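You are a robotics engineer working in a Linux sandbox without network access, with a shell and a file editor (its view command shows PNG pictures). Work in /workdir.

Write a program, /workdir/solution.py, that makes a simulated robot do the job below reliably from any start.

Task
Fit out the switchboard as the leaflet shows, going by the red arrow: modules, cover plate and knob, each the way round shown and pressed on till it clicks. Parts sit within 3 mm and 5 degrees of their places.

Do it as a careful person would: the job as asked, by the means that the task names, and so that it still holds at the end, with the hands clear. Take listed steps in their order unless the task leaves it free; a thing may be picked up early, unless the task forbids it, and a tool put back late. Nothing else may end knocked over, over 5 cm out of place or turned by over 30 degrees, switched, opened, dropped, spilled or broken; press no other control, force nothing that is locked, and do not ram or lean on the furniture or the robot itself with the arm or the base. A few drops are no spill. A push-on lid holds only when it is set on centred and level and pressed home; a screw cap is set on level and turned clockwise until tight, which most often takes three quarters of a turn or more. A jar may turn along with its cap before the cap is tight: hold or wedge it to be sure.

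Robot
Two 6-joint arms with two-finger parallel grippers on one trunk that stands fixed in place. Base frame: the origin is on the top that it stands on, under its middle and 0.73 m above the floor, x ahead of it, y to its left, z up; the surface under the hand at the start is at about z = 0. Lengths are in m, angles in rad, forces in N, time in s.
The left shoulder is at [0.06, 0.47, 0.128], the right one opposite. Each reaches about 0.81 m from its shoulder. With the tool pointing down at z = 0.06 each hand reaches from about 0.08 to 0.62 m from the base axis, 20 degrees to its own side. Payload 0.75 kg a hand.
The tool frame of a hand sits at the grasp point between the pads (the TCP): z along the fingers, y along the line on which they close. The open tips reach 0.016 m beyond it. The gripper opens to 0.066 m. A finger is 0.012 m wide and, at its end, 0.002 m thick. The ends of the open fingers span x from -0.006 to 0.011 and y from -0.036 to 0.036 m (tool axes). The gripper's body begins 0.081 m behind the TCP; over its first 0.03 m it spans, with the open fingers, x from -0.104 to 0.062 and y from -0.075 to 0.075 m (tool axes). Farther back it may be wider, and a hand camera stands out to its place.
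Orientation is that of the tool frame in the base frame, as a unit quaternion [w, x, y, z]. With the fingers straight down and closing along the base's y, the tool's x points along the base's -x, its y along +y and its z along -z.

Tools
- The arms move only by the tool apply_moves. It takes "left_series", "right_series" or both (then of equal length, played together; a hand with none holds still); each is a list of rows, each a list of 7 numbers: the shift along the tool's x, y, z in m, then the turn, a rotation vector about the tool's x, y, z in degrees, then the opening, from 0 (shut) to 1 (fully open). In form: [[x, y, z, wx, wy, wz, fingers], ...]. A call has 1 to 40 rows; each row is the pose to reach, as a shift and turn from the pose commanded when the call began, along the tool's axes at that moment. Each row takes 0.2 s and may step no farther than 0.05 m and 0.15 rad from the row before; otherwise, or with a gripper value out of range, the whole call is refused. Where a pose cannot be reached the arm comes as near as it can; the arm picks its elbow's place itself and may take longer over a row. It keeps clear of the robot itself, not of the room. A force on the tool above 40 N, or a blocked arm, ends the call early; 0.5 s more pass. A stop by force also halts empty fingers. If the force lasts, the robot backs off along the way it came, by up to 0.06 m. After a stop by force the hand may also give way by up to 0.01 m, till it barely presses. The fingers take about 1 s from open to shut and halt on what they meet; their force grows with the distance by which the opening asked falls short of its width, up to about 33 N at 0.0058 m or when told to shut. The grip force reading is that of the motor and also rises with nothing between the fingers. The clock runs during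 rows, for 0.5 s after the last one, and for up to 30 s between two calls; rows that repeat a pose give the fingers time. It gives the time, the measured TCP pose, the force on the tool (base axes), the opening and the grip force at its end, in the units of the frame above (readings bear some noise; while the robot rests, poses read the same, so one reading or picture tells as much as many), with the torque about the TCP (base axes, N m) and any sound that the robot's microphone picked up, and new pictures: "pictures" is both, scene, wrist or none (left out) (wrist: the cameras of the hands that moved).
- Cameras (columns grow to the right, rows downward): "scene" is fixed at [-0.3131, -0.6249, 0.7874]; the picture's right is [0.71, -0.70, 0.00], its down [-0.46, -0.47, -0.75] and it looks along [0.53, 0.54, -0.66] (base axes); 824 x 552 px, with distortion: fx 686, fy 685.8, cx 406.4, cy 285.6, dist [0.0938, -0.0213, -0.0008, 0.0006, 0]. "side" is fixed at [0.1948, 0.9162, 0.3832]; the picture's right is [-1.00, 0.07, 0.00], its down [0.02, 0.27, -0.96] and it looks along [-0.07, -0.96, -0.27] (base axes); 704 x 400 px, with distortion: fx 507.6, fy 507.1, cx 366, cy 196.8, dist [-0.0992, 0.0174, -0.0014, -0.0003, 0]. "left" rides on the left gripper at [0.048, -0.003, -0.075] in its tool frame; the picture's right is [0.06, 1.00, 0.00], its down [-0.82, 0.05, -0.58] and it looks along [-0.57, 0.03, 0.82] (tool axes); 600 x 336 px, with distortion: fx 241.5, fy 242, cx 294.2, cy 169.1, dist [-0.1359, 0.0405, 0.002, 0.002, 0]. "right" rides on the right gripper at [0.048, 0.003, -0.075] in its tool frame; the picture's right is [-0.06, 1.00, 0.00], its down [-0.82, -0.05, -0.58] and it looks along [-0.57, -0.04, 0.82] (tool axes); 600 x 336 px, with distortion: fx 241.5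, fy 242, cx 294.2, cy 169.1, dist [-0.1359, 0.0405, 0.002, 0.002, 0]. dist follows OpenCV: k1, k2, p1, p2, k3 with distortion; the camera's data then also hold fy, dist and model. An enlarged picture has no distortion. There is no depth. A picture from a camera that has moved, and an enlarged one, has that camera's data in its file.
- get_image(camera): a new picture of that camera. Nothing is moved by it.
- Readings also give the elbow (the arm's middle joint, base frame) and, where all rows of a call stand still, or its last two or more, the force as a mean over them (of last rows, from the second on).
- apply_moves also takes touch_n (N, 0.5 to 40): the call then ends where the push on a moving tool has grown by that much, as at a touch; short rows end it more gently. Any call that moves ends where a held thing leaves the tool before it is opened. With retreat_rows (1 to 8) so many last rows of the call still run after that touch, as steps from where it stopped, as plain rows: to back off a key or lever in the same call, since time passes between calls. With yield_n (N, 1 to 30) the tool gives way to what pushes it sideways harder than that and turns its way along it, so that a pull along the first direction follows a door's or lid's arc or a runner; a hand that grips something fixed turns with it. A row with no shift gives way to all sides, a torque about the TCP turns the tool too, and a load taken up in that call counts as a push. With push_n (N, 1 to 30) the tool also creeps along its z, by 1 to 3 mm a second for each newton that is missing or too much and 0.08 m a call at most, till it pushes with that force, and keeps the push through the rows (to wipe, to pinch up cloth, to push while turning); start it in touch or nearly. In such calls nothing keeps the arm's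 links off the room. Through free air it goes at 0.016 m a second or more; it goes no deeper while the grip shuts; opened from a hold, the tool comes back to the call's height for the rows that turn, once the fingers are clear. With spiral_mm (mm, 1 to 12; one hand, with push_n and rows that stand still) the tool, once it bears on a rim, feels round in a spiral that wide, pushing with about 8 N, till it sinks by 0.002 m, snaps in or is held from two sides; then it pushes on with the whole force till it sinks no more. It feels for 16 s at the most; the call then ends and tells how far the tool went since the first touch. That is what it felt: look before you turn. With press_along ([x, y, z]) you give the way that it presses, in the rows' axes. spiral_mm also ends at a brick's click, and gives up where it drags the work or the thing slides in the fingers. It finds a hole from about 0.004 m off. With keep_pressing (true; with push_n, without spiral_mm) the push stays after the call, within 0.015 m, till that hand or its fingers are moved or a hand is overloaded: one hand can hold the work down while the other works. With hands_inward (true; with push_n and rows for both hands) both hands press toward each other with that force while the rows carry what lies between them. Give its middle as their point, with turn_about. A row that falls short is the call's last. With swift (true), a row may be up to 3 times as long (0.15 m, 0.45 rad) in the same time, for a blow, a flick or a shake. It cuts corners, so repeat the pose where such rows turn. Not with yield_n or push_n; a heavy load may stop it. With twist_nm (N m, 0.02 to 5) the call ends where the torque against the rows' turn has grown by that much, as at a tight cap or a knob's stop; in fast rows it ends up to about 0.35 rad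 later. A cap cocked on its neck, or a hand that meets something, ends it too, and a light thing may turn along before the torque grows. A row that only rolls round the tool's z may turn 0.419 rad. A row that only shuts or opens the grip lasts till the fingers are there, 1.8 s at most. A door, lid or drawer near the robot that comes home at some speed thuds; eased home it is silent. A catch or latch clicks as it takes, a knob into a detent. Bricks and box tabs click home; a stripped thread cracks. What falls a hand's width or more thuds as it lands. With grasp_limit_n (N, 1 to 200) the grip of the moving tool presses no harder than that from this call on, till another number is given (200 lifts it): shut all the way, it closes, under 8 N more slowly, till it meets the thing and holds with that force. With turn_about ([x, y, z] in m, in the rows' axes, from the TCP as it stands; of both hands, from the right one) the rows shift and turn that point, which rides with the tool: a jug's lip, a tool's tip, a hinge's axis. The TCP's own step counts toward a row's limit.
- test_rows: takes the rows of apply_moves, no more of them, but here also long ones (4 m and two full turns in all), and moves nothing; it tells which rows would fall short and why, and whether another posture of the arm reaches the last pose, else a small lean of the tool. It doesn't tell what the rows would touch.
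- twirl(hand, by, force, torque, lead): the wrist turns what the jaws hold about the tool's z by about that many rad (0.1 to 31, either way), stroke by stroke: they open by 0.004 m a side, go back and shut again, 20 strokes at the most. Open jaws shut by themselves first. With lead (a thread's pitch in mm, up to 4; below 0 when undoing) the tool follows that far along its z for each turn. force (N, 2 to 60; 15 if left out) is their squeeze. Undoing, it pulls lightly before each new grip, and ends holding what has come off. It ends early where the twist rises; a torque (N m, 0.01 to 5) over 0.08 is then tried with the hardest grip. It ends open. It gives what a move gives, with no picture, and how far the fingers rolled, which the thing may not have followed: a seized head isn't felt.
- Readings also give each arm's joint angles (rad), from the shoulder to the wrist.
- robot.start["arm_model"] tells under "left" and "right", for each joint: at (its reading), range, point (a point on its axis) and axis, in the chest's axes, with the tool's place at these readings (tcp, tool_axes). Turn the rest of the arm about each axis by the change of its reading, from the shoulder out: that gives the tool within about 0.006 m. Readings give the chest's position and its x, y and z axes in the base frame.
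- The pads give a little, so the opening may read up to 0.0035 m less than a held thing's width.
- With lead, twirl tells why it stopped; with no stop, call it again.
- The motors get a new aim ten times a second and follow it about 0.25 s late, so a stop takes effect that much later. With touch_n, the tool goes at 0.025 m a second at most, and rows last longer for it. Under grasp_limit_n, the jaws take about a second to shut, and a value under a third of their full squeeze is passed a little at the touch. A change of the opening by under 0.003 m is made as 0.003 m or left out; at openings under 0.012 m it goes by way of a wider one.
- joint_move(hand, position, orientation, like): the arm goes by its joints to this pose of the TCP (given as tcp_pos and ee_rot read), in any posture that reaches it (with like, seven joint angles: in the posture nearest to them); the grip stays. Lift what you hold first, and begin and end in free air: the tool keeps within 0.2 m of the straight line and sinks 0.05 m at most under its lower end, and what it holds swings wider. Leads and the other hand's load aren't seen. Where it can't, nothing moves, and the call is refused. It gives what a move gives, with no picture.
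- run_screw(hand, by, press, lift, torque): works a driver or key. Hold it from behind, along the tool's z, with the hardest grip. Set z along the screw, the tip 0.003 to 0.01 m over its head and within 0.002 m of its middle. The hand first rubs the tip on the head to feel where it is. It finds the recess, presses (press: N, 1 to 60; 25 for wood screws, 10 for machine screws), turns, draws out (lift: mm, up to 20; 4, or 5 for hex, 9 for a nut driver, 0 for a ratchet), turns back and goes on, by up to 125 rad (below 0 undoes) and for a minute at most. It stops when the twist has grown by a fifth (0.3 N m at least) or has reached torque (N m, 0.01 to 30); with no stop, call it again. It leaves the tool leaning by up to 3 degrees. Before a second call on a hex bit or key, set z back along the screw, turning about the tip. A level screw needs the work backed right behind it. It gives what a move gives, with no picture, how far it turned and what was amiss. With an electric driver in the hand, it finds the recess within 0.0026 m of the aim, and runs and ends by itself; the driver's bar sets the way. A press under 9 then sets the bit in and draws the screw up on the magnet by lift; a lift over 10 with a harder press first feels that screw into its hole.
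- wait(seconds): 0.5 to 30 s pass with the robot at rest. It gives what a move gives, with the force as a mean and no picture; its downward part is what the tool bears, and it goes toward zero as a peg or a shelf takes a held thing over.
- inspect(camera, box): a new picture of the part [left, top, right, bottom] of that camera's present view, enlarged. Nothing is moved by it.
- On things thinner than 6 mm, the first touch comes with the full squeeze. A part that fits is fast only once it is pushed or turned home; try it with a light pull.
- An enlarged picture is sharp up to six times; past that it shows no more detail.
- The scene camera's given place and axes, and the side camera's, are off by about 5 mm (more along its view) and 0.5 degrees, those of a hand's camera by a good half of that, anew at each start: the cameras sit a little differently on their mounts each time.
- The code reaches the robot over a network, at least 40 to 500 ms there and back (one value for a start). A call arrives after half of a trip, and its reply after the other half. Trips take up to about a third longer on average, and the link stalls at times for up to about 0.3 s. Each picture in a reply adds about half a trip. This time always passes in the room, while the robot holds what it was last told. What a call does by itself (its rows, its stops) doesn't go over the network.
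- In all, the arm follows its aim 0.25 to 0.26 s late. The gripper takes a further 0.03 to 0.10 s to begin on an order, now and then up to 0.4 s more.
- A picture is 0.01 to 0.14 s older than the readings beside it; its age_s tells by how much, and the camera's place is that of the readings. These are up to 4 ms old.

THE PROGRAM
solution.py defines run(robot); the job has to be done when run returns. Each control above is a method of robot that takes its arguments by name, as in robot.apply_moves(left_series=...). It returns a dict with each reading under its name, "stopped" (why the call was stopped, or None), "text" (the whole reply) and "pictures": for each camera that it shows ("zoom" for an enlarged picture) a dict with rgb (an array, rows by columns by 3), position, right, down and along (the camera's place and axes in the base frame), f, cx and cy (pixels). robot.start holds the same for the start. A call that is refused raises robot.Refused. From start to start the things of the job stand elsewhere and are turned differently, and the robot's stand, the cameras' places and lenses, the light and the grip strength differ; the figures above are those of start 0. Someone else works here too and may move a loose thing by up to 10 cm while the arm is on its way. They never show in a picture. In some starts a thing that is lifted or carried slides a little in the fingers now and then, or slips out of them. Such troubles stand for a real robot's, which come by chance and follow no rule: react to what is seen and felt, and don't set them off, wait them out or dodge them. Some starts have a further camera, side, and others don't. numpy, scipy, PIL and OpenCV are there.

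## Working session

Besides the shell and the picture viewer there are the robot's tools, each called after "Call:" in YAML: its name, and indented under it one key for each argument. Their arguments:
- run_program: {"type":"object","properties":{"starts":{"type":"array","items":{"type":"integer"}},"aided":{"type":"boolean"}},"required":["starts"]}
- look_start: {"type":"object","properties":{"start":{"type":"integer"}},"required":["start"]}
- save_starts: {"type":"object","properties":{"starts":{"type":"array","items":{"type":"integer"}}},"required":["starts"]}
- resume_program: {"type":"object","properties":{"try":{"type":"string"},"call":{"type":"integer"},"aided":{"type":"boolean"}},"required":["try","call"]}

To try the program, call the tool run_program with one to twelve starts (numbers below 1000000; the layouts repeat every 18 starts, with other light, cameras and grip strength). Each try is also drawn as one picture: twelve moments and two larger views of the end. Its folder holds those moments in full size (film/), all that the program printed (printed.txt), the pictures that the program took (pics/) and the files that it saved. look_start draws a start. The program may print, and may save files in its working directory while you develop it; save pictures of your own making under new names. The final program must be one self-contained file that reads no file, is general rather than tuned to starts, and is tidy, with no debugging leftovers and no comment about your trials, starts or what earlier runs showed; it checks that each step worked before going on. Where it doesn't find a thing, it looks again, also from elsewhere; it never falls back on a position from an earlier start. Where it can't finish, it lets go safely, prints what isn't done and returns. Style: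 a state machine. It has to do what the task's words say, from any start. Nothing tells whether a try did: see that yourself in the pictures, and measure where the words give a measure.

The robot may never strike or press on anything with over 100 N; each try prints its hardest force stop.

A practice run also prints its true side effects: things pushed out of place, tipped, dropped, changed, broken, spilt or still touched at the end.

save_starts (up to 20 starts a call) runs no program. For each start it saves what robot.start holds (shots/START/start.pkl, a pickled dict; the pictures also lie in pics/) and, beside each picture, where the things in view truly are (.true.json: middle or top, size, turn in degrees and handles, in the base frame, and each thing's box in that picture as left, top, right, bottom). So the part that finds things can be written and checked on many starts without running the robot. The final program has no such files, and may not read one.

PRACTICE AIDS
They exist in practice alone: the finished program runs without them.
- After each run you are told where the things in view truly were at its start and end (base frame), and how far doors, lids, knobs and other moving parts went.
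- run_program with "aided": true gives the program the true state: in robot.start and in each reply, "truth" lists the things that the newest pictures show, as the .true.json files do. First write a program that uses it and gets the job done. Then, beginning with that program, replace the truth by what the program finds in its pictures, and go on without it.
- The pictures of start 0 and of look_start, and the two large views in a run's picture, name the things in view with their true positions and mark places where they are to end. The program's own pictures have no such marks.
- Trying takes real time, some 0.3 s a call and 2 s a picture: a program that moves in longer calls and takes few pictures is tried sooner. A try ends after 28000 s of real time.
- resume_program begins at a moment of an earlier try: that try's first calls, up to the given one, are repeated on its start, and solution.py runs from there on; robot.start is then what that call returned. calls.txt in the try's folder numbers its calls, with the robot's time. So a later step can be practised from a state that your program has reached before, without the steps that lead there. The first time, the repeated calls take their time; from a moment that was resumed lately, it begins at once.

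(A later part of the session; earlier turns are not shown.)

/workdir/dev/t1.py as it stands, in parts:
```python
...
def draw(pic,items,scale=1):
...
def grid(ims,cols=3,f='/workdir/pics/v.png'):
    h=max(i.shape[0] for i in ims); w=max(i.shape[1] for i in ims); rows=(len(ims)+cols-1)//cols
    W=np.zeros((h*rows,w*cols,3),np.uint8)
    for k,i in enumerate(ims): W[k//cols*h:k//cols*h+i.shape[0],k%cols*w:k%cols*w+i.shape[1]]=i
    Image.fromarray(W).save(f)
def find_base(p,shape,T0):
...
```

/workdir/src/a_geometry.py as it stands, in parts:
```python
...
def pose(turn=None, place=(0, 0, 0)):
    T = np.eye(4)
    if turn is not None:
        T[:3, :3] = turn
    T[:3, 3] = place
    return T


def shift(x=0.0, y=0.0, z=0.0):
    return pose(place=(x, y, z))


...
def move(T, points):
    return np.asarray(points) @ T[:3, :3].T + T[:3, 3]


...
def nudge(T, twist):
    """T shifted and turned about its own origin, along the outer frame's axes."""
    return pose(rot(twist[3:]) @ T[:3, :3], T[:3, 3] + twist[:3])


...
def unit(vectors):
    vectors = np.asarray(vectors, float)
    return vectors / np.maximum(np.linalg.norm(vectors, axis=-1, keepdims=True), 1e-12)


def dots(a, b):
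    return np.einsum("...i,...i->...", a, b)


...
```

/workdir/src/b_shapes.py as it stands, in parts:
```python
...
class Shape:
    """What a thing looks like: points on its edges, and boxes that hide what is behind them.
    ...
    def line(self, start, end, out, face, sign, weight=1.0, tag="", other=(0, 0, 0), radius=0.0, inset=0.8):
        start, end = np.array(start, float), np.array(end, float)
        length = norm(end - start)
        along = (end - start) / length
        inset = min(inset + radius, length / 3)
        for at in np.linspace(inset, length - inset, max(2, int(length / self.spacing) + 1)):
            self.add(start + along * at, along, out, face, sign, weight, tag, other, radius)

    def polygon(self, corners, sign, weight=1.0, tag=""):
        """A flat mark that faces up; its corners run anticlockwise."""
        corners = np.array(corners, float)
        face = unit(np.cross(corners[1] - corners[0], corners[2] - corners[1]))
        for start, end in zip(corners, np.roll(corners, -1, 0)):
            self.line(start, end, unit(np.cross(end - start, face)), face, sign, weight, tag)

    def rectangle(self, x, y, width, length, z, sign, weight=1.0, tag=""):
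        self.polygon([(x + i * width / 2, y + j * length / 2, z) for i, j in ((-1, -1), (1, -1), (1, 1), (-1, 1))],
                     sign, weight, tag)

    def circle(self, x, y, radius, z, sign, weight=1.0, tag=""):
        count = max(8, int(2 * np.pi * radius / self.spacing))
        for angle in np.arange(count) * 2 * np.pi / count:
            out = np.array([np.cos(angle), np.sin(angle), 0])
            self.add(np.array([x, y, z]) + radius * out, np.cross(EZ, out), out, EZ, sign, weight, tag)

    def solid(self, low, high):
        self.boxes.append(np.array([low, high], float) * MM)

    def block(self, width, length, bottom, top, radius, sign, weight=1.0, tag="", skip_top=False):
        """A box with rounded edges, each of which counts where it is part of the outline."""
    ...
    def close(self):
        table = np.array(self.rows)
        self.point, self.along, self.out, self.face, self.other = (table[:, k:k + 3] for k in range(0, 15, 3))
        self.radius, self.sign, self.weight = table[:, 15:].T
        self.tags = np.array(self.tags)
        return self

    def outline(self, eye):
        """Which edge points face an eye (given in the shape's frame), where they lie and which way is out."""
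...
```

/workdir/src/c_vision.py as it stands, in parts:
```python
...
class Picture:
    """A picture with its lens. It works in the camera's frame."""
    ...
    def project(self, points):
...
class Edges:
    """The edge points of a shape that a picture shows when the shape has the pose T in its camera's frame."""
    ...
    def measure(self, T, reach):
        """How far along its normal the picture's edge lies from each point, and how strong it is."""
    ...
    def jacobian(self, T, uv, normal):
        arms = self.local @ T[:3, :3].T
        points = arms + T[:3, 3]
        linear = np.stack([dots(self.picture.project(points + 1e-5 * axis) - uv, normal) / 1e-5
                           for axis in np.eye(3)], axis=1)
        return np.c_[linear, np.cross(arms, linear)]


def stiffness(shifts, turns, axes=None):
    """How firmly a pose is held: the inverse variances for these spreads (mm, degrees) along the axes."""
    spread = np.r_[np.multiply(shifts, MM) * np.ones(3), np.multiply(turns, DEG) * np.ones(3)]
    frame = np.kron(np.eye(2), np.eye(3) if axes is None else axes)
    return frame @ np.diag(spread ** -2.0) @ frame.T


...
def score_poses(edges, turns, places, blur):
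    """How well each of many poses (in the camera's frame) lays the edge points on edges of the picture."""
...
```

View /workdir/pics/v.png

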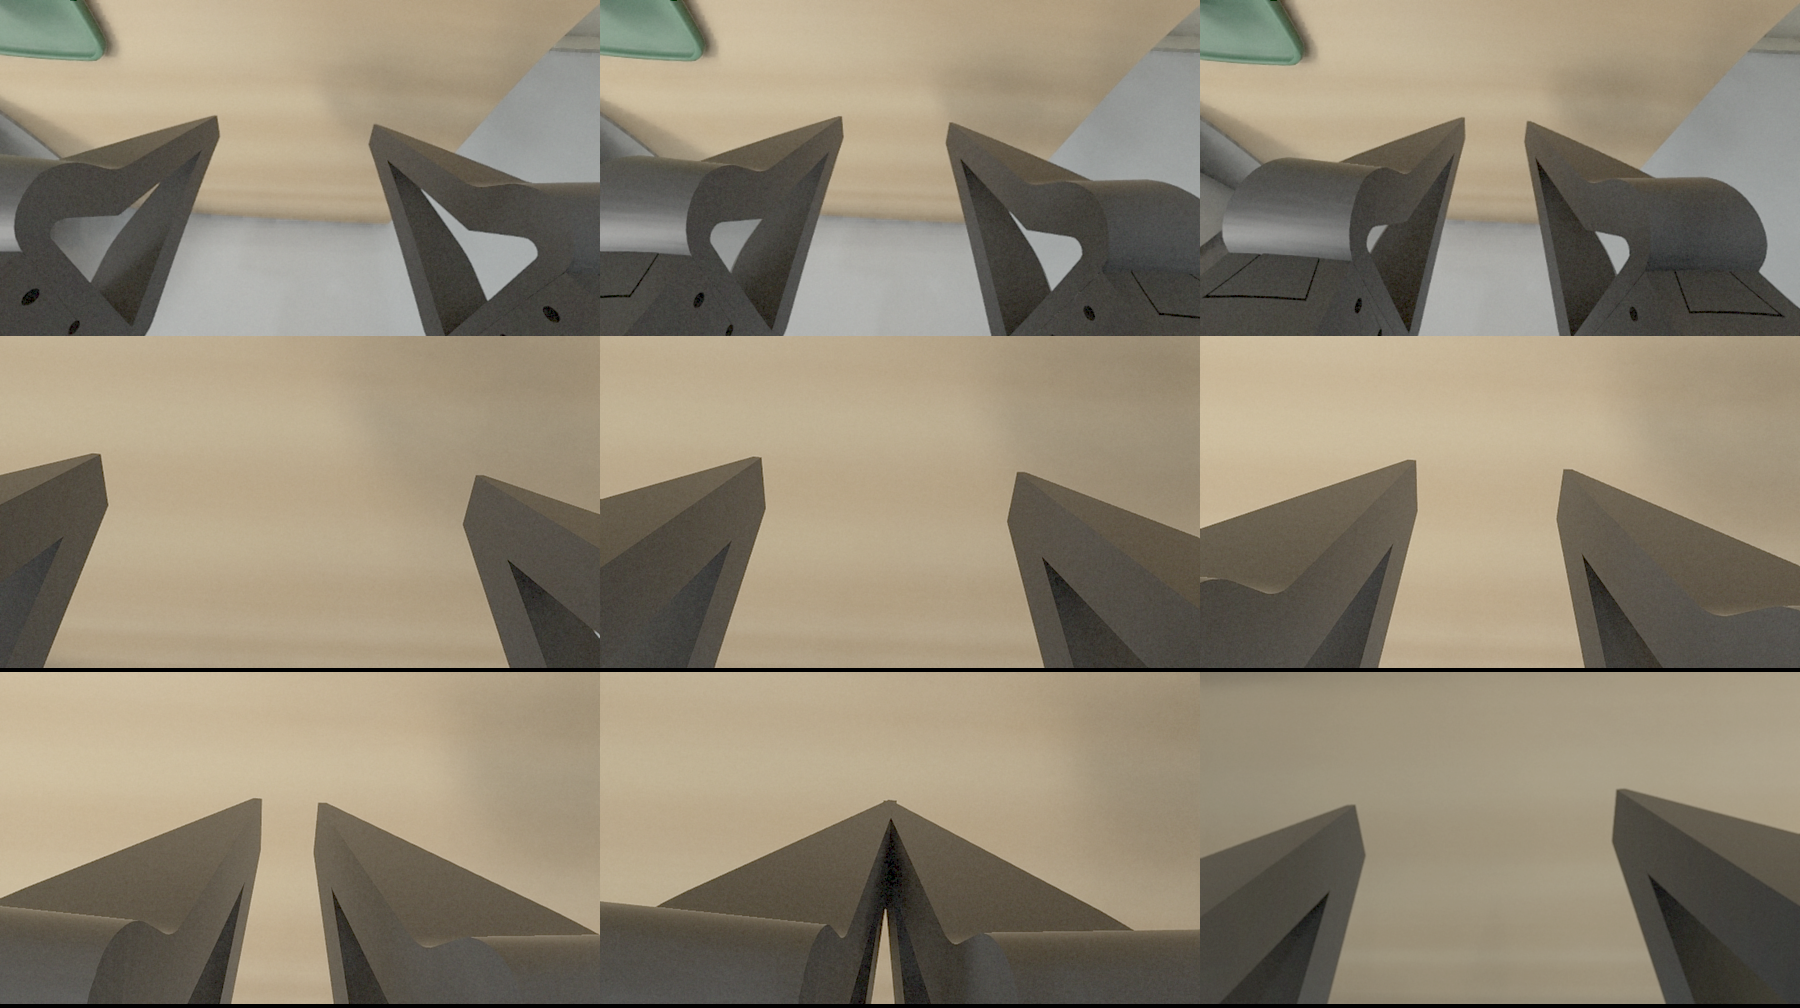

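```bash
cd /workdir; cat > dev/calib.py <<'EOF'
from t1 import *
def toolpose(r,h): return pose(Rotation.from_quat(np.roll(r[h+'_ee_rot'],-1)).as_matrix(),r[h+'_tcp_pos'])
def calib(factory,P,free,obs,reaches=(1.5,1,.7,.5,.4,.4),hold=None,sig=3.0,verbose=True):
    """obs: list of dict(views=[(pic,kwargs)],T=pose, [hold])"""
    P=dict(P); P0=dict(P); n=len(free)
    for reach in reaches:
        N=n+6*len(obs); Hs=np.zeros((N,N)); g=np.zeros(N); data=[]
        for k,o in enumerate(obs):
            for pic,kw in o['views']:
                sh=factory(**P,**kw); e=Edges(pic,sh,o['T'],o.get('others',()))
                if len(e)<4: continue
                depth=np.median(move(o['T'],e.local)[:,2]); w=max(2,reach*MM*pic.focal[0]/depth)
                uv,nr,off,st=e.measure(o['T'],w)
                Jm=np.zeros((len(e),N)); Jm[:,n+6*k:n+6*k+6]=e.jacobian(o['T'],uv,nr)
                eye=inv(o['T'])[:3,3]
                for j,name in enumerate(free):
                    for eps in (1e-4,-1e-4):
                        Q=dict(P); Q[name]+=eps; s2=factory(**Q,**kw)
                        if len(s2.point)==len(sh.point): break
                    pts=s2.outline(eye)[1][e.index]
                    Jm[:,j]=dots(pic.project(move(o['T'],pts))-uv,nr)/eps
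                data.append((Jm,off,e.weight*np.clip((st-.03)/.15,0,1),np.full(len(e),w),sh.tags[e.index],np.full(len(e),depth/pic.focal[0]/MM),st))
        Jm,off,tr,w,tags,mmpp,st=map(np.concatenate,zip(*data))
        pr=np.zeros((N,N)); pr[:n,:n]=np.eye(n)/sig**2; g0=np.zeros(N); g0[:n]=[(P0[a]-P[a])/sig**2 for a in free]
        for k,o in enumerate(obs):
            Hk=o.get('hold',stiffness(20,5)); pr[n+6*k:n+6*k+6,n+6*k:n+6*k+6]=Hk
            if 'anchor' in o: g0[n+6*k:n+6*k+6]=Hk@gap(o['T'],o['anchor'])
        left=off
        for sc in (.6,.4,.3,.25,.25):
            W=Jm.T*(tr/(1+(left/(sc*w))**2)**2)
            Hs=W@Jm+pr; x=np.linalg.solve(Hs,W@off+g0); left=off-Jm@x
        for j,a in enumerate(free): P[a]+=x[j]
        for k,o in enumerate(obs): o['T']=nudge(o['T'],x[n+6*k:n+6*k+6])
    sd=np.sqrt(np.diag(np.linalg.inv(Hs)))[:n]
    if verbose:
        print('  '+', '.join('%s=%.2f(%.2f)'%(a,P[a],s) for a,s in zip(free,sd)))
        print('  '+' | '.join('%s n%d med%.2f mad%.2f st%.2f'%(t,(tags==t).sum(),np.median((left*mmpp)[(tags==t)&(tr>0)]) if ((tags==t)&(tr>0)).any() else 9,np.median(abs(left*mmpp)[tags==t]),np.median(st[tags==t])) for t in np.unique(tags)))
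    return P
EOF
cat > dev/t3.py <<'EOF'
from calib import *
def fingers(a=5.5,d=0,th=1.5,cx=-14,cy=1,dx=12,dy=18,h=33):
    s=Shape(1.5)
    for k in (-1,1):
        A=np.array([a,k*(h+d),0]);B=np.array([-a,k*(h+d),0]);A2=A+[0,k*th,0];C=np.array([cx,k*(h+cy),-35]);D=np.array([dx,k*(h+dy),-22])
        s.line(A,B,EZ,(1,0,-1),1,1,'tip'); s.line(B,C,(-1,-k,0),(1,0,-1),1,1,'far'); s.line(A2,D,(1,k,1),(1,0,-1),1,1,'back')
    return s.close()
L=pickle.load(open('/workdir/runs/005_start3/log.pkl','rb'))
F=[(e,L[i+1]) for i,e in enumerate(L) if e['kind']=='move' and e['tag']=='finger']
obs=[]
for h in ('left','right'):
    v=[];
    for e,z in F:
        if e['hand']==h and e['r'][h+'_width']>0.005:
            p=Picture(z['r']['pictures']['zoom']); T=inv(p.read_pose)@toolpose(e['r'],h)@shift(z=0.016); w=e['r'][h+'_width']
            v+=[(p,dict(h=w*500)),(Picture(e['r']['pictures'][h]),dict(h=w*500))]
    print(inv(T))
    obs.append(dict(views=v,T=T,anchor=T,hold=stiffness(3,0.1)))
P=dict(a=5.5,d=0,th=1.5,cx=-14,cy=1,dx=12,dy=18)
P=calib(fingers,P,list(P),obs,reaches=(8,6,5,4,3,2,1,.7,.5,.4),sig=10)
for o in obs: print((inv(o['anchor'])@o['T'])[:3,3]/MM)
grid([draw(obs[0]['views'][k][0],[(fingers(**P,**obs[0]['views'][k][1]),obs[0]['T'])]) for k in (0,4,1)])
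EOF
cd dev; python3 t3.py
```

```text
[[ 0.06 -0.82 -0.58  0.05]
 [ 1.    0.05  0.03 -0.  ]
 [ 0.   -0.58  0.82 -0.09]
 [ 0.    0.    0.    1.  ]]
[[-0.06 -0.82 -0.57  0.05]
 [ 1.   -0.05 -0.03  0.  ]
 [-0.   -0.57  0.82 -0.09]
 [ 0.    0.    0.    1.  ]]
  a=4.93(0.07), d=-0.07(0.03), th=1.96(0.36), cx=-17.64(0.24), cy=3.48(0.06), dx=9.34(0.17), dy=11.51(0.35)
  back n532 med0.01 mad0.03 st0.74 | far n728 med-0.01 mad0.03 st0.91 | tip n224 med-0.01 mad0.04 st0.87
[2.28 0.85 1.43]
[ 3.97 -0.35  0.07]
```

View /workdir/pics/v.png

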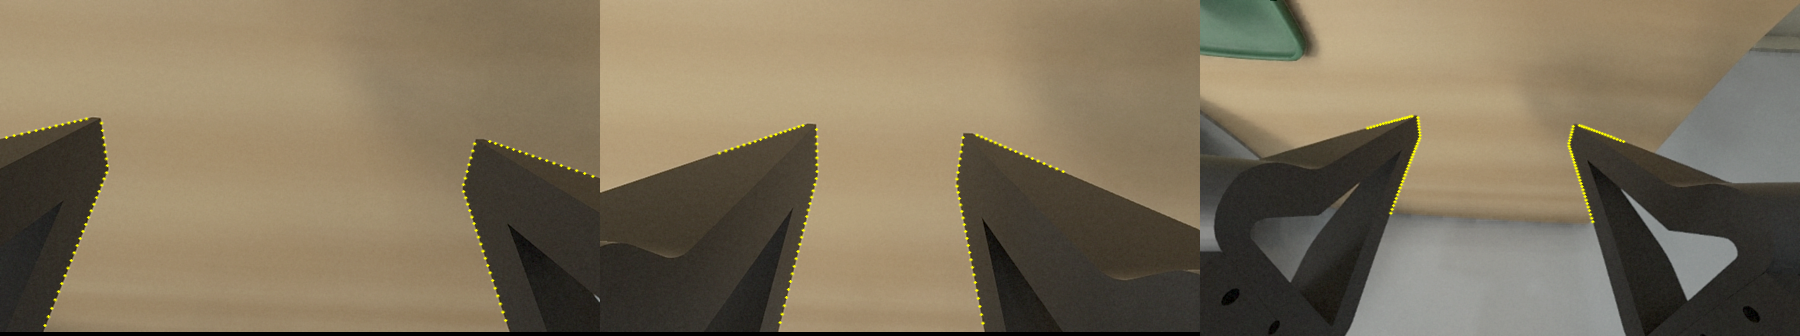

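```bash
cd /workdir; cat > dev/t4.py <<'EOF'
from calib import *
def mask(p,H,width):
    for k in (-1,1):
        h=width/2/MM
        for poly in ([(-5,h,0),(5,h,0),(5,h+2,0),(15,h+24,-50),(-30,h+60,-70),(-30,h+7,-70)],[(26,h+5,-60),(26,h+60,-60),(-30,h+120,-70),(-30,h+7,-70)]):
            c=np.array(poly,float)*[1,k,1]*MM
            pts=np.concatenate([np.linspace(a,b,8) for a,b in zip(c,np.roll(c,-1,0))])
            cv2.fillPoly(p.blind,[np.round(p.project(move(H,pts))).astype(np.int32)],1.0)
    r=int(2+p.focal[0]*0.008); p.blind=cv2.dilate(p.blind,np.ones((2*r+1,2*r+1),np.uint8))
def module(kind,W=22.4,L=45,HH=11,BW=18,BL=36,H=30,r=1.0,rb=0.3,**k):
    s=Shape(2.0)
    sg={'chg':0,'blank':0}.get(kind,-1)
    s.block(W,L,-HH,0,r,sg,1,'head')
    s.block(BW,BL,-H,-HH,rb,1,0.7,'body',skip_top=True)
    if kind=='sw':
        z=lambda y:k['rz']-k['rs']*y/20
        w,l=k['rw']/2,k['rl']/2
        s.solid([-w,-l,0],[w,0,z(0)]); s.solid([-w,0,0],[w,l,z(l)])
        y0,y1=k['my']-k['ml']/2,k['my']+k['ml']/2; m=k['mw']/2
        s.polygon([(-m,y0,z(y0)+.2),(m,y0,z(y0)+.2),(m,y1,z(y1)+.2),(-m,y1,z(y1)+.2)],1,1,'mark')
        for a,b,o in (((-w,-l,z(-l)),(-w,l,z(l)),-EX),((w,-l,z(-l)),(w,l,z(l)),EX),((-w,-l,z(-l)),(w,-l,z(-l)),-EY),((-w,l,z(l)),(w,l,z(l)),EY)):
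            s.line(a,b,o,EZ,-1,0.3,'rocker')
    if kind=='ind':
        n=len(s.rows); s.block(k['lw'],k['ll'],0,k['lh'],k['lr'],0,1,'lens')
        for row in s.rows[n:]: row[1]+=k['ly']*MM
    if kind=='sock':
        s.circle(0,k['y1'],k['r1'],k['zd'],1,1,'big')
        for i in (-1,1): s.circle(i*k['x2'],k['y2'],k['r2'],k['zd'],1,1,'small')
    if kind=='chg':
        for y in (k['y1'],k['y2']):
            s.rectangle(0,y,k['pw'],k['pl'],k['zd'],-1,1,'port')
    if kind=='reg':
        for i in (-1,1):
            s.circle(i*k['x1'],k['y1'],k['r1'],.1,1,1,'dot'); s.circle(i*k['x2'],k['y2'],k['r1'],.1,1,1,'dot')
        s.polygon([(0,k['ty0'],.1),(k['tw'],k['ty1'],.1),(-k['tw'],k['ty1'],.1)],1,1,'tri')
        s.solid([-3,-3,0],[3,3,11])
    return s.close()
G=dict(W=22.4,L=45,HH=11,BW=18,BL=36,H=30,r=1.0); GW=dict(G,W=44.6,BW=40)
PP={'sw':dict(G,rz=2.7,rs=1.2,rw=18.5,rl=40,my=14,ml=6,mw=11),'ind':dict(G,lw=15,ll=27,lh=3,lr=1,ly=0),'blank':dict(G),
 'sock':dict(GW,y1=11,r1=4.3,x2=9,y2=-9,r2=3.7,zd=.1),'chg':dict(GW,y1=9,y2=-9,pw=15,pl=8,zd=.1),'reg':dict(GW,x1=14,y1=9,x2=14,y2=-9,r1=1.5,ty0=15,ty1=21,tw=3)}
def coarse(p,shape,T0,up,rng=0.016):
    e=Edges(p,shape,T0,limit=120)
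    a=np.cross(up,EX);a=unit(a);b=np.cross(up,a)
    g=np.array(list(itertools.product(np.arange(-rng,rng,.001),np.arange(-rng,rng,.001),(-.006,0,.006),(-4,0,4))))
    Rs=Rotation.from_rotvec(g[:,3:]*DEG*up).as_matrix()@T0[:3,:3]; ps=T0[:3,3]+g[:,:1]*a+g[:,1:2]*b+g[:,2:3]*up
    sc=score_poses(e,Rs,ps,1.5)
    return max((Fit([p],shape,pose(Rs[k],ps[k]),stiffness(5,3),(2,1.5,1)) for k in np.argsort(-sc)[:8]),key=lambda f:f.quality)
def observations(run,tags):
    L=pickle.load(open(f'/workdir/runs/{run}/log.pkl','rb'))
    for i,e in enumerate(L):
        if e['kind']=='move' and e['tag'] in tags:
            h=e['hand']; p=Picture(e['r']['pictures'][h]); z=Picture(L[i+1]['r']['pictures']['zoom'])
            Hc=inv(p.read_pose)@toolpose(e['r'],h)@shift(0.003,0,0.0165)
            for q in (p,z): mask(q,Hc,e['r'][h+'_width'])
            yield e,p,z,L[i+1]
if __name__=='__main__':
  ims=[]
  for kind in PP:
    obs=[]; fac=lambda **k:module(kind,**k)
    for e,p,z,ez in observations('005_start3',[kind]):
        X=ez['X']; T0=inv(p.read_pose)@pose(rot(-90*DEG*EZ),[X[0],X[1],0.034])
        f=coarse(p,fac(**PP[kind]),T0,p.read_pose[2,:3]); obs.append(dict(views=[(z,{})],T=f.pose))
    print(kind)
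    P=calib(fac,PP[kind],[k for k in PP[kind] if k not in('L',)],obs,reaches=(2,2,1.5,1,.7,.5,.4),sig=1.5)
    ims+=[draw(o['views'][0][0],[(fac(**P),o['T'])])[:,100:500] for o in obs[:2]]
  grid(ims,4)
EOF
cd dev; python3 t4.py
```

```text
sw
  W=22.02(0.08), HH=11.83(0.45), BW=17.88(0.20), BL=35.90(0.21), H=30.29(0.40), r=0.94(0.38), rz=2.32(0.27), rs=1.38(0.13), rw=18.73(0.14), rl=39.54(0.23), my=14.08(0.09), ml=5.91(0.10), mw=11.85(0.14)
  body n83 med0.01 mad0.04 st0.26 | head n235 med0.00 mad0.02 st0.97 | mark n54 med0.00 mad0.03 st1.12 | rocker n180 med-0.00 mad0.04 st0.57
ind
  W=21.97(0.12), HH=12.09(0.27), BW=18.16(0.39), BL=35.53(0.23), H=30.48(0.54), r=0.98(0.33), lw=14.78(0.16), ll=27.83(0.15), lh=3.19(0.28), lr=1.52(0.39), ly=0.02(0.06)
  body n97 med0.02 mad0.12 st0.09 | head n246 med0.00 mad0.02 st0.99 | lens n144 med-0.00 mad0.02 st0.66
blank
  W=21.68(0.28), HH=12.10(0.30), BW=18.22(0.47), BL=36.00(0.26), H=31.56(0.72), r=0.44(0.58)
  body n111 med0.00 mad0.03 st0.09 | head n246 med-0.00 mad0.03 st0.52
sock
  W=44.53(0.08), HH=11.91(0.30), BW=40.45(0.19), BL=35.83(0.21), H=29.98(0.25), r=0.83(0.32), y1=12.54(0.09), r1=4.62(0.05), x2=8.89(0.06), y2=-8.99(0.07), r2=3.78(0.04), zd=0.41(0.17)
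  big n42 med-0.00 mad0.03 st1.10 | body n106 med-0.00 mad0.02 st0.35 | head n312 med-0.00 mad0.01 st0.95 | small n66 med-0.00 mad0.04 st1.18
chg
  W=44.43(0.09), HH=12.49(0.40), BW=40.97(0.21), BL=35.75(0.16), H=29.68(0.31), r=1.14(0.42), y1=8.85(0.07), y2=-9.16(0.06), pw=17.23(0.11), pl=8.22(0.06), zd=0.81(0.23)
  body n124 med0.00 mad0.03 st0.34 | head n318 med-0.00 mad0.04 st0.27 | port n168 med0.00 mad0.03 st0.87
reg
  W=44.57(0.08), HH=12.44(0.15), BW=40.49(0.20), BL=35.72(0.15), H=30.16(0.26), r=1.39(0.22), x1=16.05(0.09), y1=9.42(0.07), x2=16.05(0.08), y2=-9.40(0.07), r1=1.38(0.03), ty0=15.03(0.28), ty1=21.37(0.12), tw=3.41(0.14)
  body n125 med0.00 mad0.03 st0.31 | dot n96 med0.00 mad0.03 st1.00 | head n318 med-0.00 mad0.01 st0.90 | tri n36 med0.00 mad0.03 st0.57
```

View /workdir/pics/v.png

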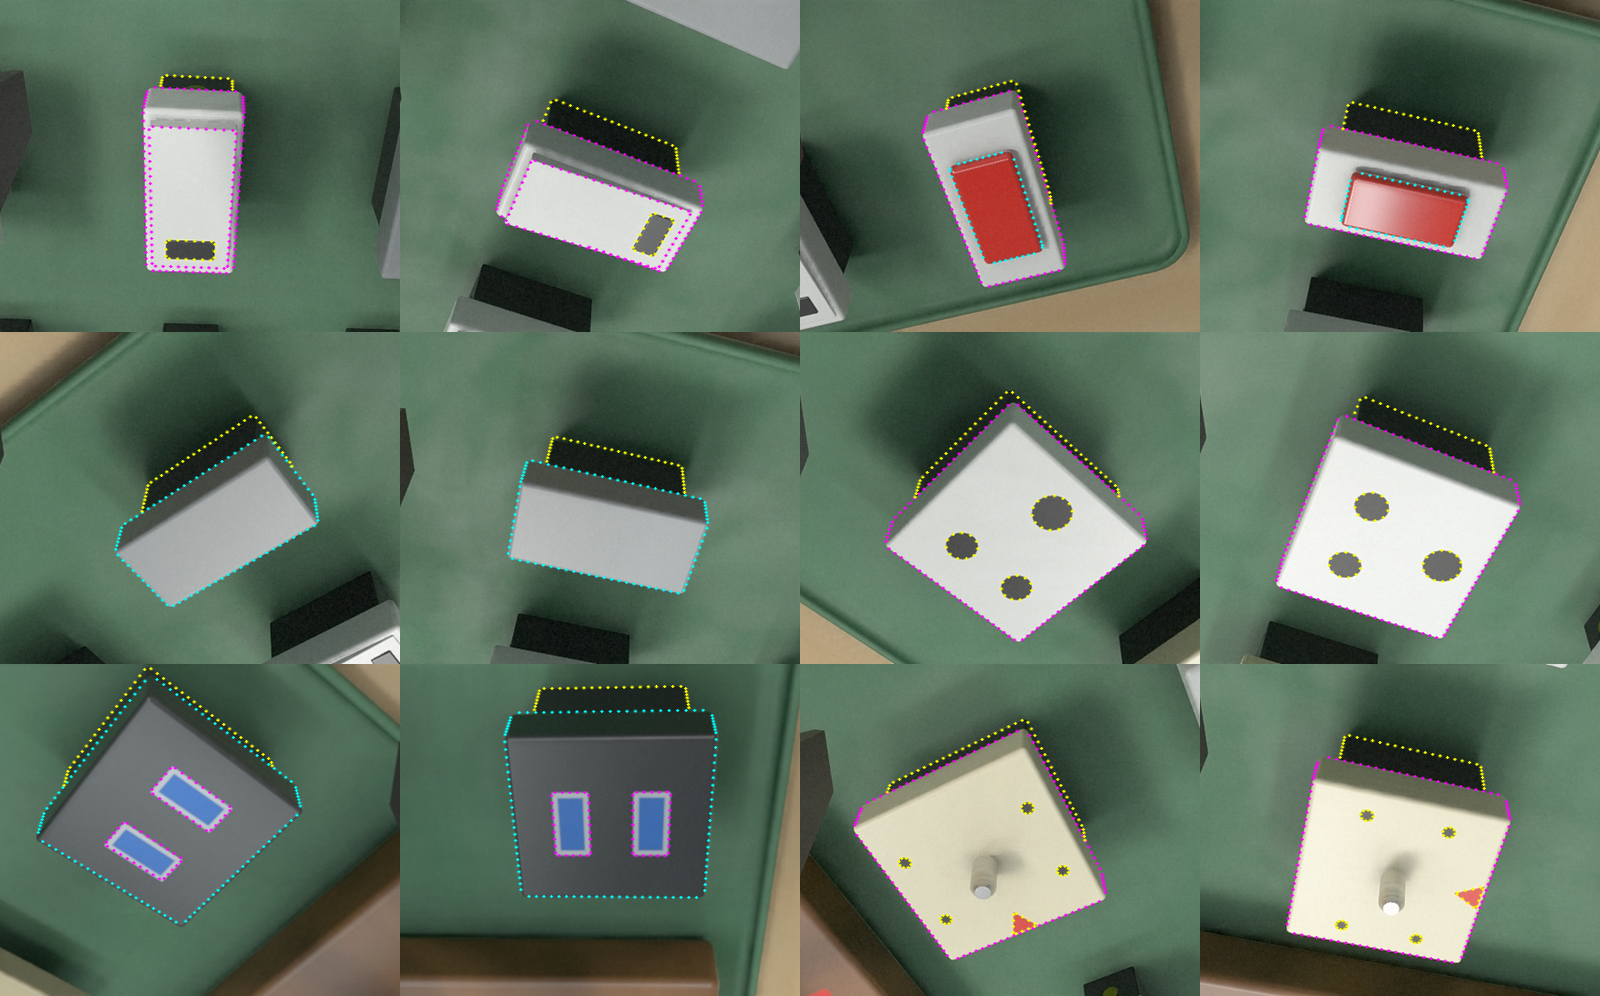

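```bash
cd /workdir; cat > dev/t5.py <<'EOF'
from t4 import *
def base(W,L,wall,row,sl,pitch,div,H,bw,bl,zr,bt,ax,ay0,ay1,ay2,aw,ahw,sx,sr):
    s=Shape(4.0)
    s.rectangle(0,0,W-2*wall,L-2*wall,zr,+1,1,'rimin')
    s.block(W,L,-H,zr,0.8,-1,0.7,'box'); s.boxes.pop()
    s.block(bw,bl,-H-bt,-H,2,0,0.7,'board'); s.boxes.pop()
    for y,ws in ((row,[1,1,1,1,2]),(-row,[1,2,2,1])):
        x=-3*pitch
        for w in ws:
            s.rectangle(x+w*pitch/2,y,w*pitch-div,sl,0,+1,1,'slot'); x+=w*pitch
    s.polygon([(ax+x,y,-H) for x,y in ((-aw,ay0),(aw,ay0),(aw,ay1),(ahw,ay1),(0,ay2),(-ahw,ay1),(-aw,ay1))],0,1,'arrow')
    for i in (-1,1): s.circle(i*sx,0,sr,.5,-1,.3,'screw')
    s.solid([-W/2+1,-L/2+1,-H],[W/2-1,L/2-1,-1]); s.solid([-bw/2+2,-bl/2+2,-H-bt],[bw/2-2,bl/2-2,-H-1])
    return s.close()
PB=dict(W=165,L=146,wall=3,row=36.5,sl=37,pitch=22.5,div=3.5,H=35,bw=250,bl=210,zr=0,bt=18,ax=-104,ay0=-25,ay1=0,ay2=25,aw=5,ahw=14,sx=60,sr=3.3)
fits=pickle.load(open('basefits.pkl','rb'))
obs=[]
for h,r,rz,T in fits:
    p=Picture(r['pictures'][h]); z=Picture(rz['pictures']['zoom'])
    Hc=inv(p.read_pose)@toolpose(r,h)@shift(0.003,0,0.0165)
    for q in (p,z): mask(q,Hc,r[h+'_width'])
    T=T.copy(); T[:3,3]*=22.5/23
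    obs.append(dict(views=[(z,{}),(p,{})],T=T))
P=calib(base,PB,[k for k in PB if k not in('pitch',)],obs,reaches=(3,3,3,2,2,1.5,1,.7,.5,.4),sig=3)
ims=[draw(obs[k]['views'][0][0],[(base(**P),obs[k]['T'])]) for k in (0,1,11)]
def plate(W,L,T,ww,wl,row,r):
    s=Shape(4.0)
    s.block(W,L,-T,0,r,0,1,'outer'); s.boxes.pop()
    for y in (row,-row):
        for z,face in ((0,EZ),(-T,-EZ)):
            for (a,b,o) in (((-ww/2,y-wl/2),(ww/2,y-wl/2),EY),((-ww/2,y+wl/2),(ww/2,y+wl/2),-EY),((-ww/2,y-wl/2),(-ww/2,y+wl/2),EX),((ww/2,y-wl/2),(ww/2,y+wl/2),-EX)):
                s.line((*a,z),(*b,z),o,face,-1,1,'win',o,r)
    e=.3
    for y0,y1 in ((-L/2,-row-wl/2),(-row+wl/2,row-wl/2),(row+wl/2,L/2)): s.solid([-W/2+e,y0+e,-T+e],[W/2-e,y1-e,-e])
    for x0,x1 in ((-W/2,-ww/2),(ww/2,W/2)): s.solid([x0+e,-L/2+e,-T+e],[x1-e,L/2-e,-e])
    return s.close()
PL=dict(W=184,L=164,T=10,ww=137,wl=47,row=37,r=1)
obs=[]
for e,p,z,ez in observations('005_start3',['plate']):
    T0=inv(p.read_pose)@pose(rot(-90*DEG*EZ),[.264,-.245,0.026])
    f=find_base(p,plate(**PL),T0); obs.append(dict(views=[(z,{}),(p,{})],T=f.pose))
P=calib(plate,PL,[k for k in PL if k!='W'],obs,reaches=(3,2,1.5,1,.7,.5,.4))
ims+=[draw(obs[k]['views'][0][0],[(plate(**P),obs[k]['T'])]) for k in (0,)]
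def knob(R,R2,H,r,y0,y1,w):
    s=Shape(1.5)
    n=56
    for a in np.arange(n)*2*np.pi/n:
        o=np.array([np.cos(a),np.sin(a),0]); t=np.cross(EZ,o)
        s.add(o*R,t,o,EZ,1,1,'top',o,r); s.add(o*R2-EZ*H,t,o,-EZ,1,.7,'bot',o,r)
    s.rectangle(0,(y0+y1)/2,w,y1-y0,.2,-1,2,'line')
    return s.close()
PK=dict(R=13.5,R2=13.5,H=16,r=1,y0=2,y1=12.5,w=2.2)
obs=[]
for e,p,z,ez in observations('005_start3',['knob']):
    X=ez['X']; T0=inv(p.read_pose)@pose(rot(-90*DEG*EZ),[X[0],X[1],0.020])
    f=coarse(p,knob(**PK),T0,p.read_pose[2,:3]); obs.append(dict(views=[(z,{})],T=f.pose))
P=calib(knob,PK,[k for k in PK if k!='R'],obs,reaches=(2,1.5,1,.7,.5,.4),sig=1)
ims+=[draw(obs[k]['views'][0][0],[(knob(**P),obs[k]['T'])]) for k in (0,1)]
grid(ims)
EOF
cd dev; python3 t5.py
```

```text
  W=165.46(0.08), L=145.65(0.11), wall=2.91(0.03), row=36.85(0.03), sl=37.16(0.04), div=3.28(0.03), H=33.66(0.15), bw=248.16(0.18), bl=208.45(0.21), zr=-0.19(0.07), bt=20.87(0.37), ax=-107.61(0.07), ay0=-24.97(0.14), ay1=-0.30(0.09), ay2=25.32(0.22), aw=4.81(0.05), ahw=13.29(0.12), sx=59.84(0.16), sr=3.36(0.11)
  arrow n392 med0.03 mad0.18 st0.43 | board n2403 med-0.02 mad0.19 st0.26 | box n2464 med0.10 mad0.26 st0.85 | rimin n2143 med-0.03 mad0.12 st0.84 | screw n280 med-0.08 mad0.25 st0.58 | slot n5292 med-0.03 mad0.17 st0.79
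  L=163.77(0.21), T=10.08(0.89), ww=137.03(0.20), wl=47.26(0.14), row=37.11(0.06), r=0.48(0.71)
  outer n975 med0.02 mad0.13 st0.71 | win n1241 med-0.02 mad0.11 st0.72
  R2=13.50(0.13), H=16.96(0.48), r=1.28(0.40), y0=1.76(0.12), y1=12.81(0.17), w=2.86(0.06)
  bot n75 med0.00 mad0.02 st0.39 | line n60 med-0.00 mad0.01 st0.96 | top n93 med-0.00 mad0.02 st0.36
```

View /workdir/pics/v.png

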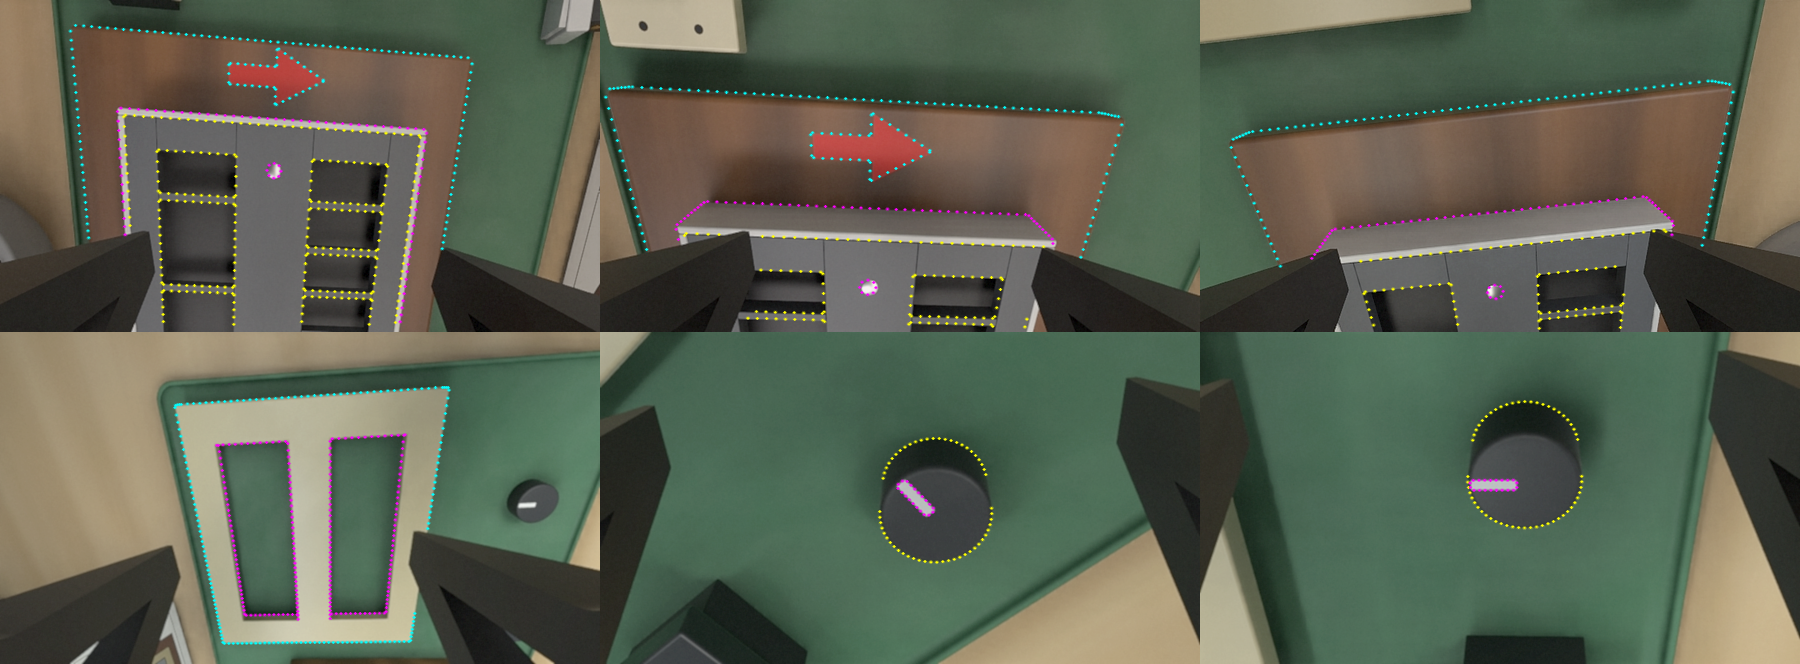

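```bash
cd /workdir; cat > dev/t6.py <<'EOF'
from t4 import *
src5=open('t5.py').read()
exec(src5[:src5.index("P=calib(base")])
PB.update(W=166,L=146,row=37,sl=37.3,pitch=22.6,div=3.3,H=34,bt=21,ax=-108,ahw=13.3)
B=base(**PB)
res={}
for o in obs:
    z,p=o['views'][0][0],o['views'][1][0]
    f=Fit([z,p],B,o['T'],stiffness(20,5),(3,2,1.5,1)); o['T']=f.pose
    f=Fit([z],B,f.pose,stiffness(20,5),(1,.7,.5,.5))
    e=Edges(p,B,f.pose); uv,n,off,st=e.measure(f.pose,2.5)
    ok=(st>.3)&(B.tags[e.index]=='slot')&(uv[:,1]<165)&(abs(uv[:,0]-300)<150)
    if ok.sum()>30: print(np.linalg.lstsq(n[ok],off[ok],rcond=None)[0], ok.sum(), z.focal/p.focal, (z.centre-(p.centre-[150,0])*z.focal/p.focal), z.size, gap(z.read_pose,p.read_pose)*1e3)
for o in obs: o['views']=o['views'][:1]
P=calib(base,PB,[k for k in PB if k not in('pitch',)],obs,reaches=(1.5,1,.7,.5,.4),sig=3)
EOF
cd dev; python3 t6.py
```

```text
[0.19 0.79] 196 [1.77 1.76] [35.22 35.64] [600 332] [-0.2   0.5  -0.4   0.25  0.87 -0.4 ]
[-1.21 -1.37] 68 [1.77 1.76] [35.22 35.64] [600 332] [ 0.3  -0.4   1.2   1.06 -1.29  0.06]
[0.54 1.88] 94 [1.77 1.76] [35.22 35.64] [600 332] [-0.2   0.4  -0.2   1.1   0.39  0.09]
[-0.33 -0.55] 97 [1.77 1.76] [35.22 35.64] [600 332] [ 0.1  -0.1  -0.1   0.14  0.05 -0.74]
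[-0.2   1.41] 168 [1.77 1.76] [35.22 35.64] [600 332] [-0.1   0.5  -0.2   0.22  0.06 -0.2 ]
[0.24 0.38] 147 [1.77 1.76] [35.22 35.64] [600 332] [-0.1   0.2   0.   -0.   -0.05  0.53]
[ 0.01 -0.74] 161 [1.77 1.76] [35.22 35.64] [600 332] [ 0.1  -0.2   0.1  -0.56 -0.29 -0.11]
[ 0.08 -0.03] 209 [1.77 1.76] [35.22 35.64] [600 332] [0.   0.1  0.   0.13 0.04 0.04]
[-0.53  0.47] 176 [1.77 1.76] [35.22 35.64] [600 332] [-0.1  -0.4  -0.5   0.16  0.51  0.6 ]
[ 0.4 -1.5] 57 [1.77 1.76] [35.22 35.64] [600 332] [ 0.4   0.6   0.7  -0.6  -0.77 -0.19]
[-0.69  0.86] 99 [1.77 1.76] [35.22 35.64] [600 332] [-0.2  -0.3   0.1  -0.47  0.19 -0.15]
[-0.09 -0.26] 63 [1.77 1.76] [35.22 35.64] [600 332] [0.   0.   0.   0.08 0.01 0.45]
  W=166.13(0.10), L=146.15(0.14), wall=2.85(0.03), row=37.01(0.03), sl=37.39(0.04), div=3.27(0.03), H=33.55(0.22), bw=249.33(0.24), bl=209.19(0.26), zr=-0.11(0.14), bt=23.50(1.30), ax=-108.02(0.08), ay0=-25.04(0.13), ay1=-0.24(0.09), ay2=25.24(0.20), aw=4.81(0.05), ahw=13.27(0.11), sx=60.16(0.17), sr=3.39(0.13)
  arrow n192 med0.00 mad0.06 st0.44 | board n702 med-0.01 mad0.05 st0.25 | box n681 med0.01 mad0.04 st0.68 | rimin n576 med0.01 mad0.03 st0.83 | screw n80 med-0.06 mad0.13 st0.70 | slot n1607 med-0.00 mad0.04 st0.79
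```

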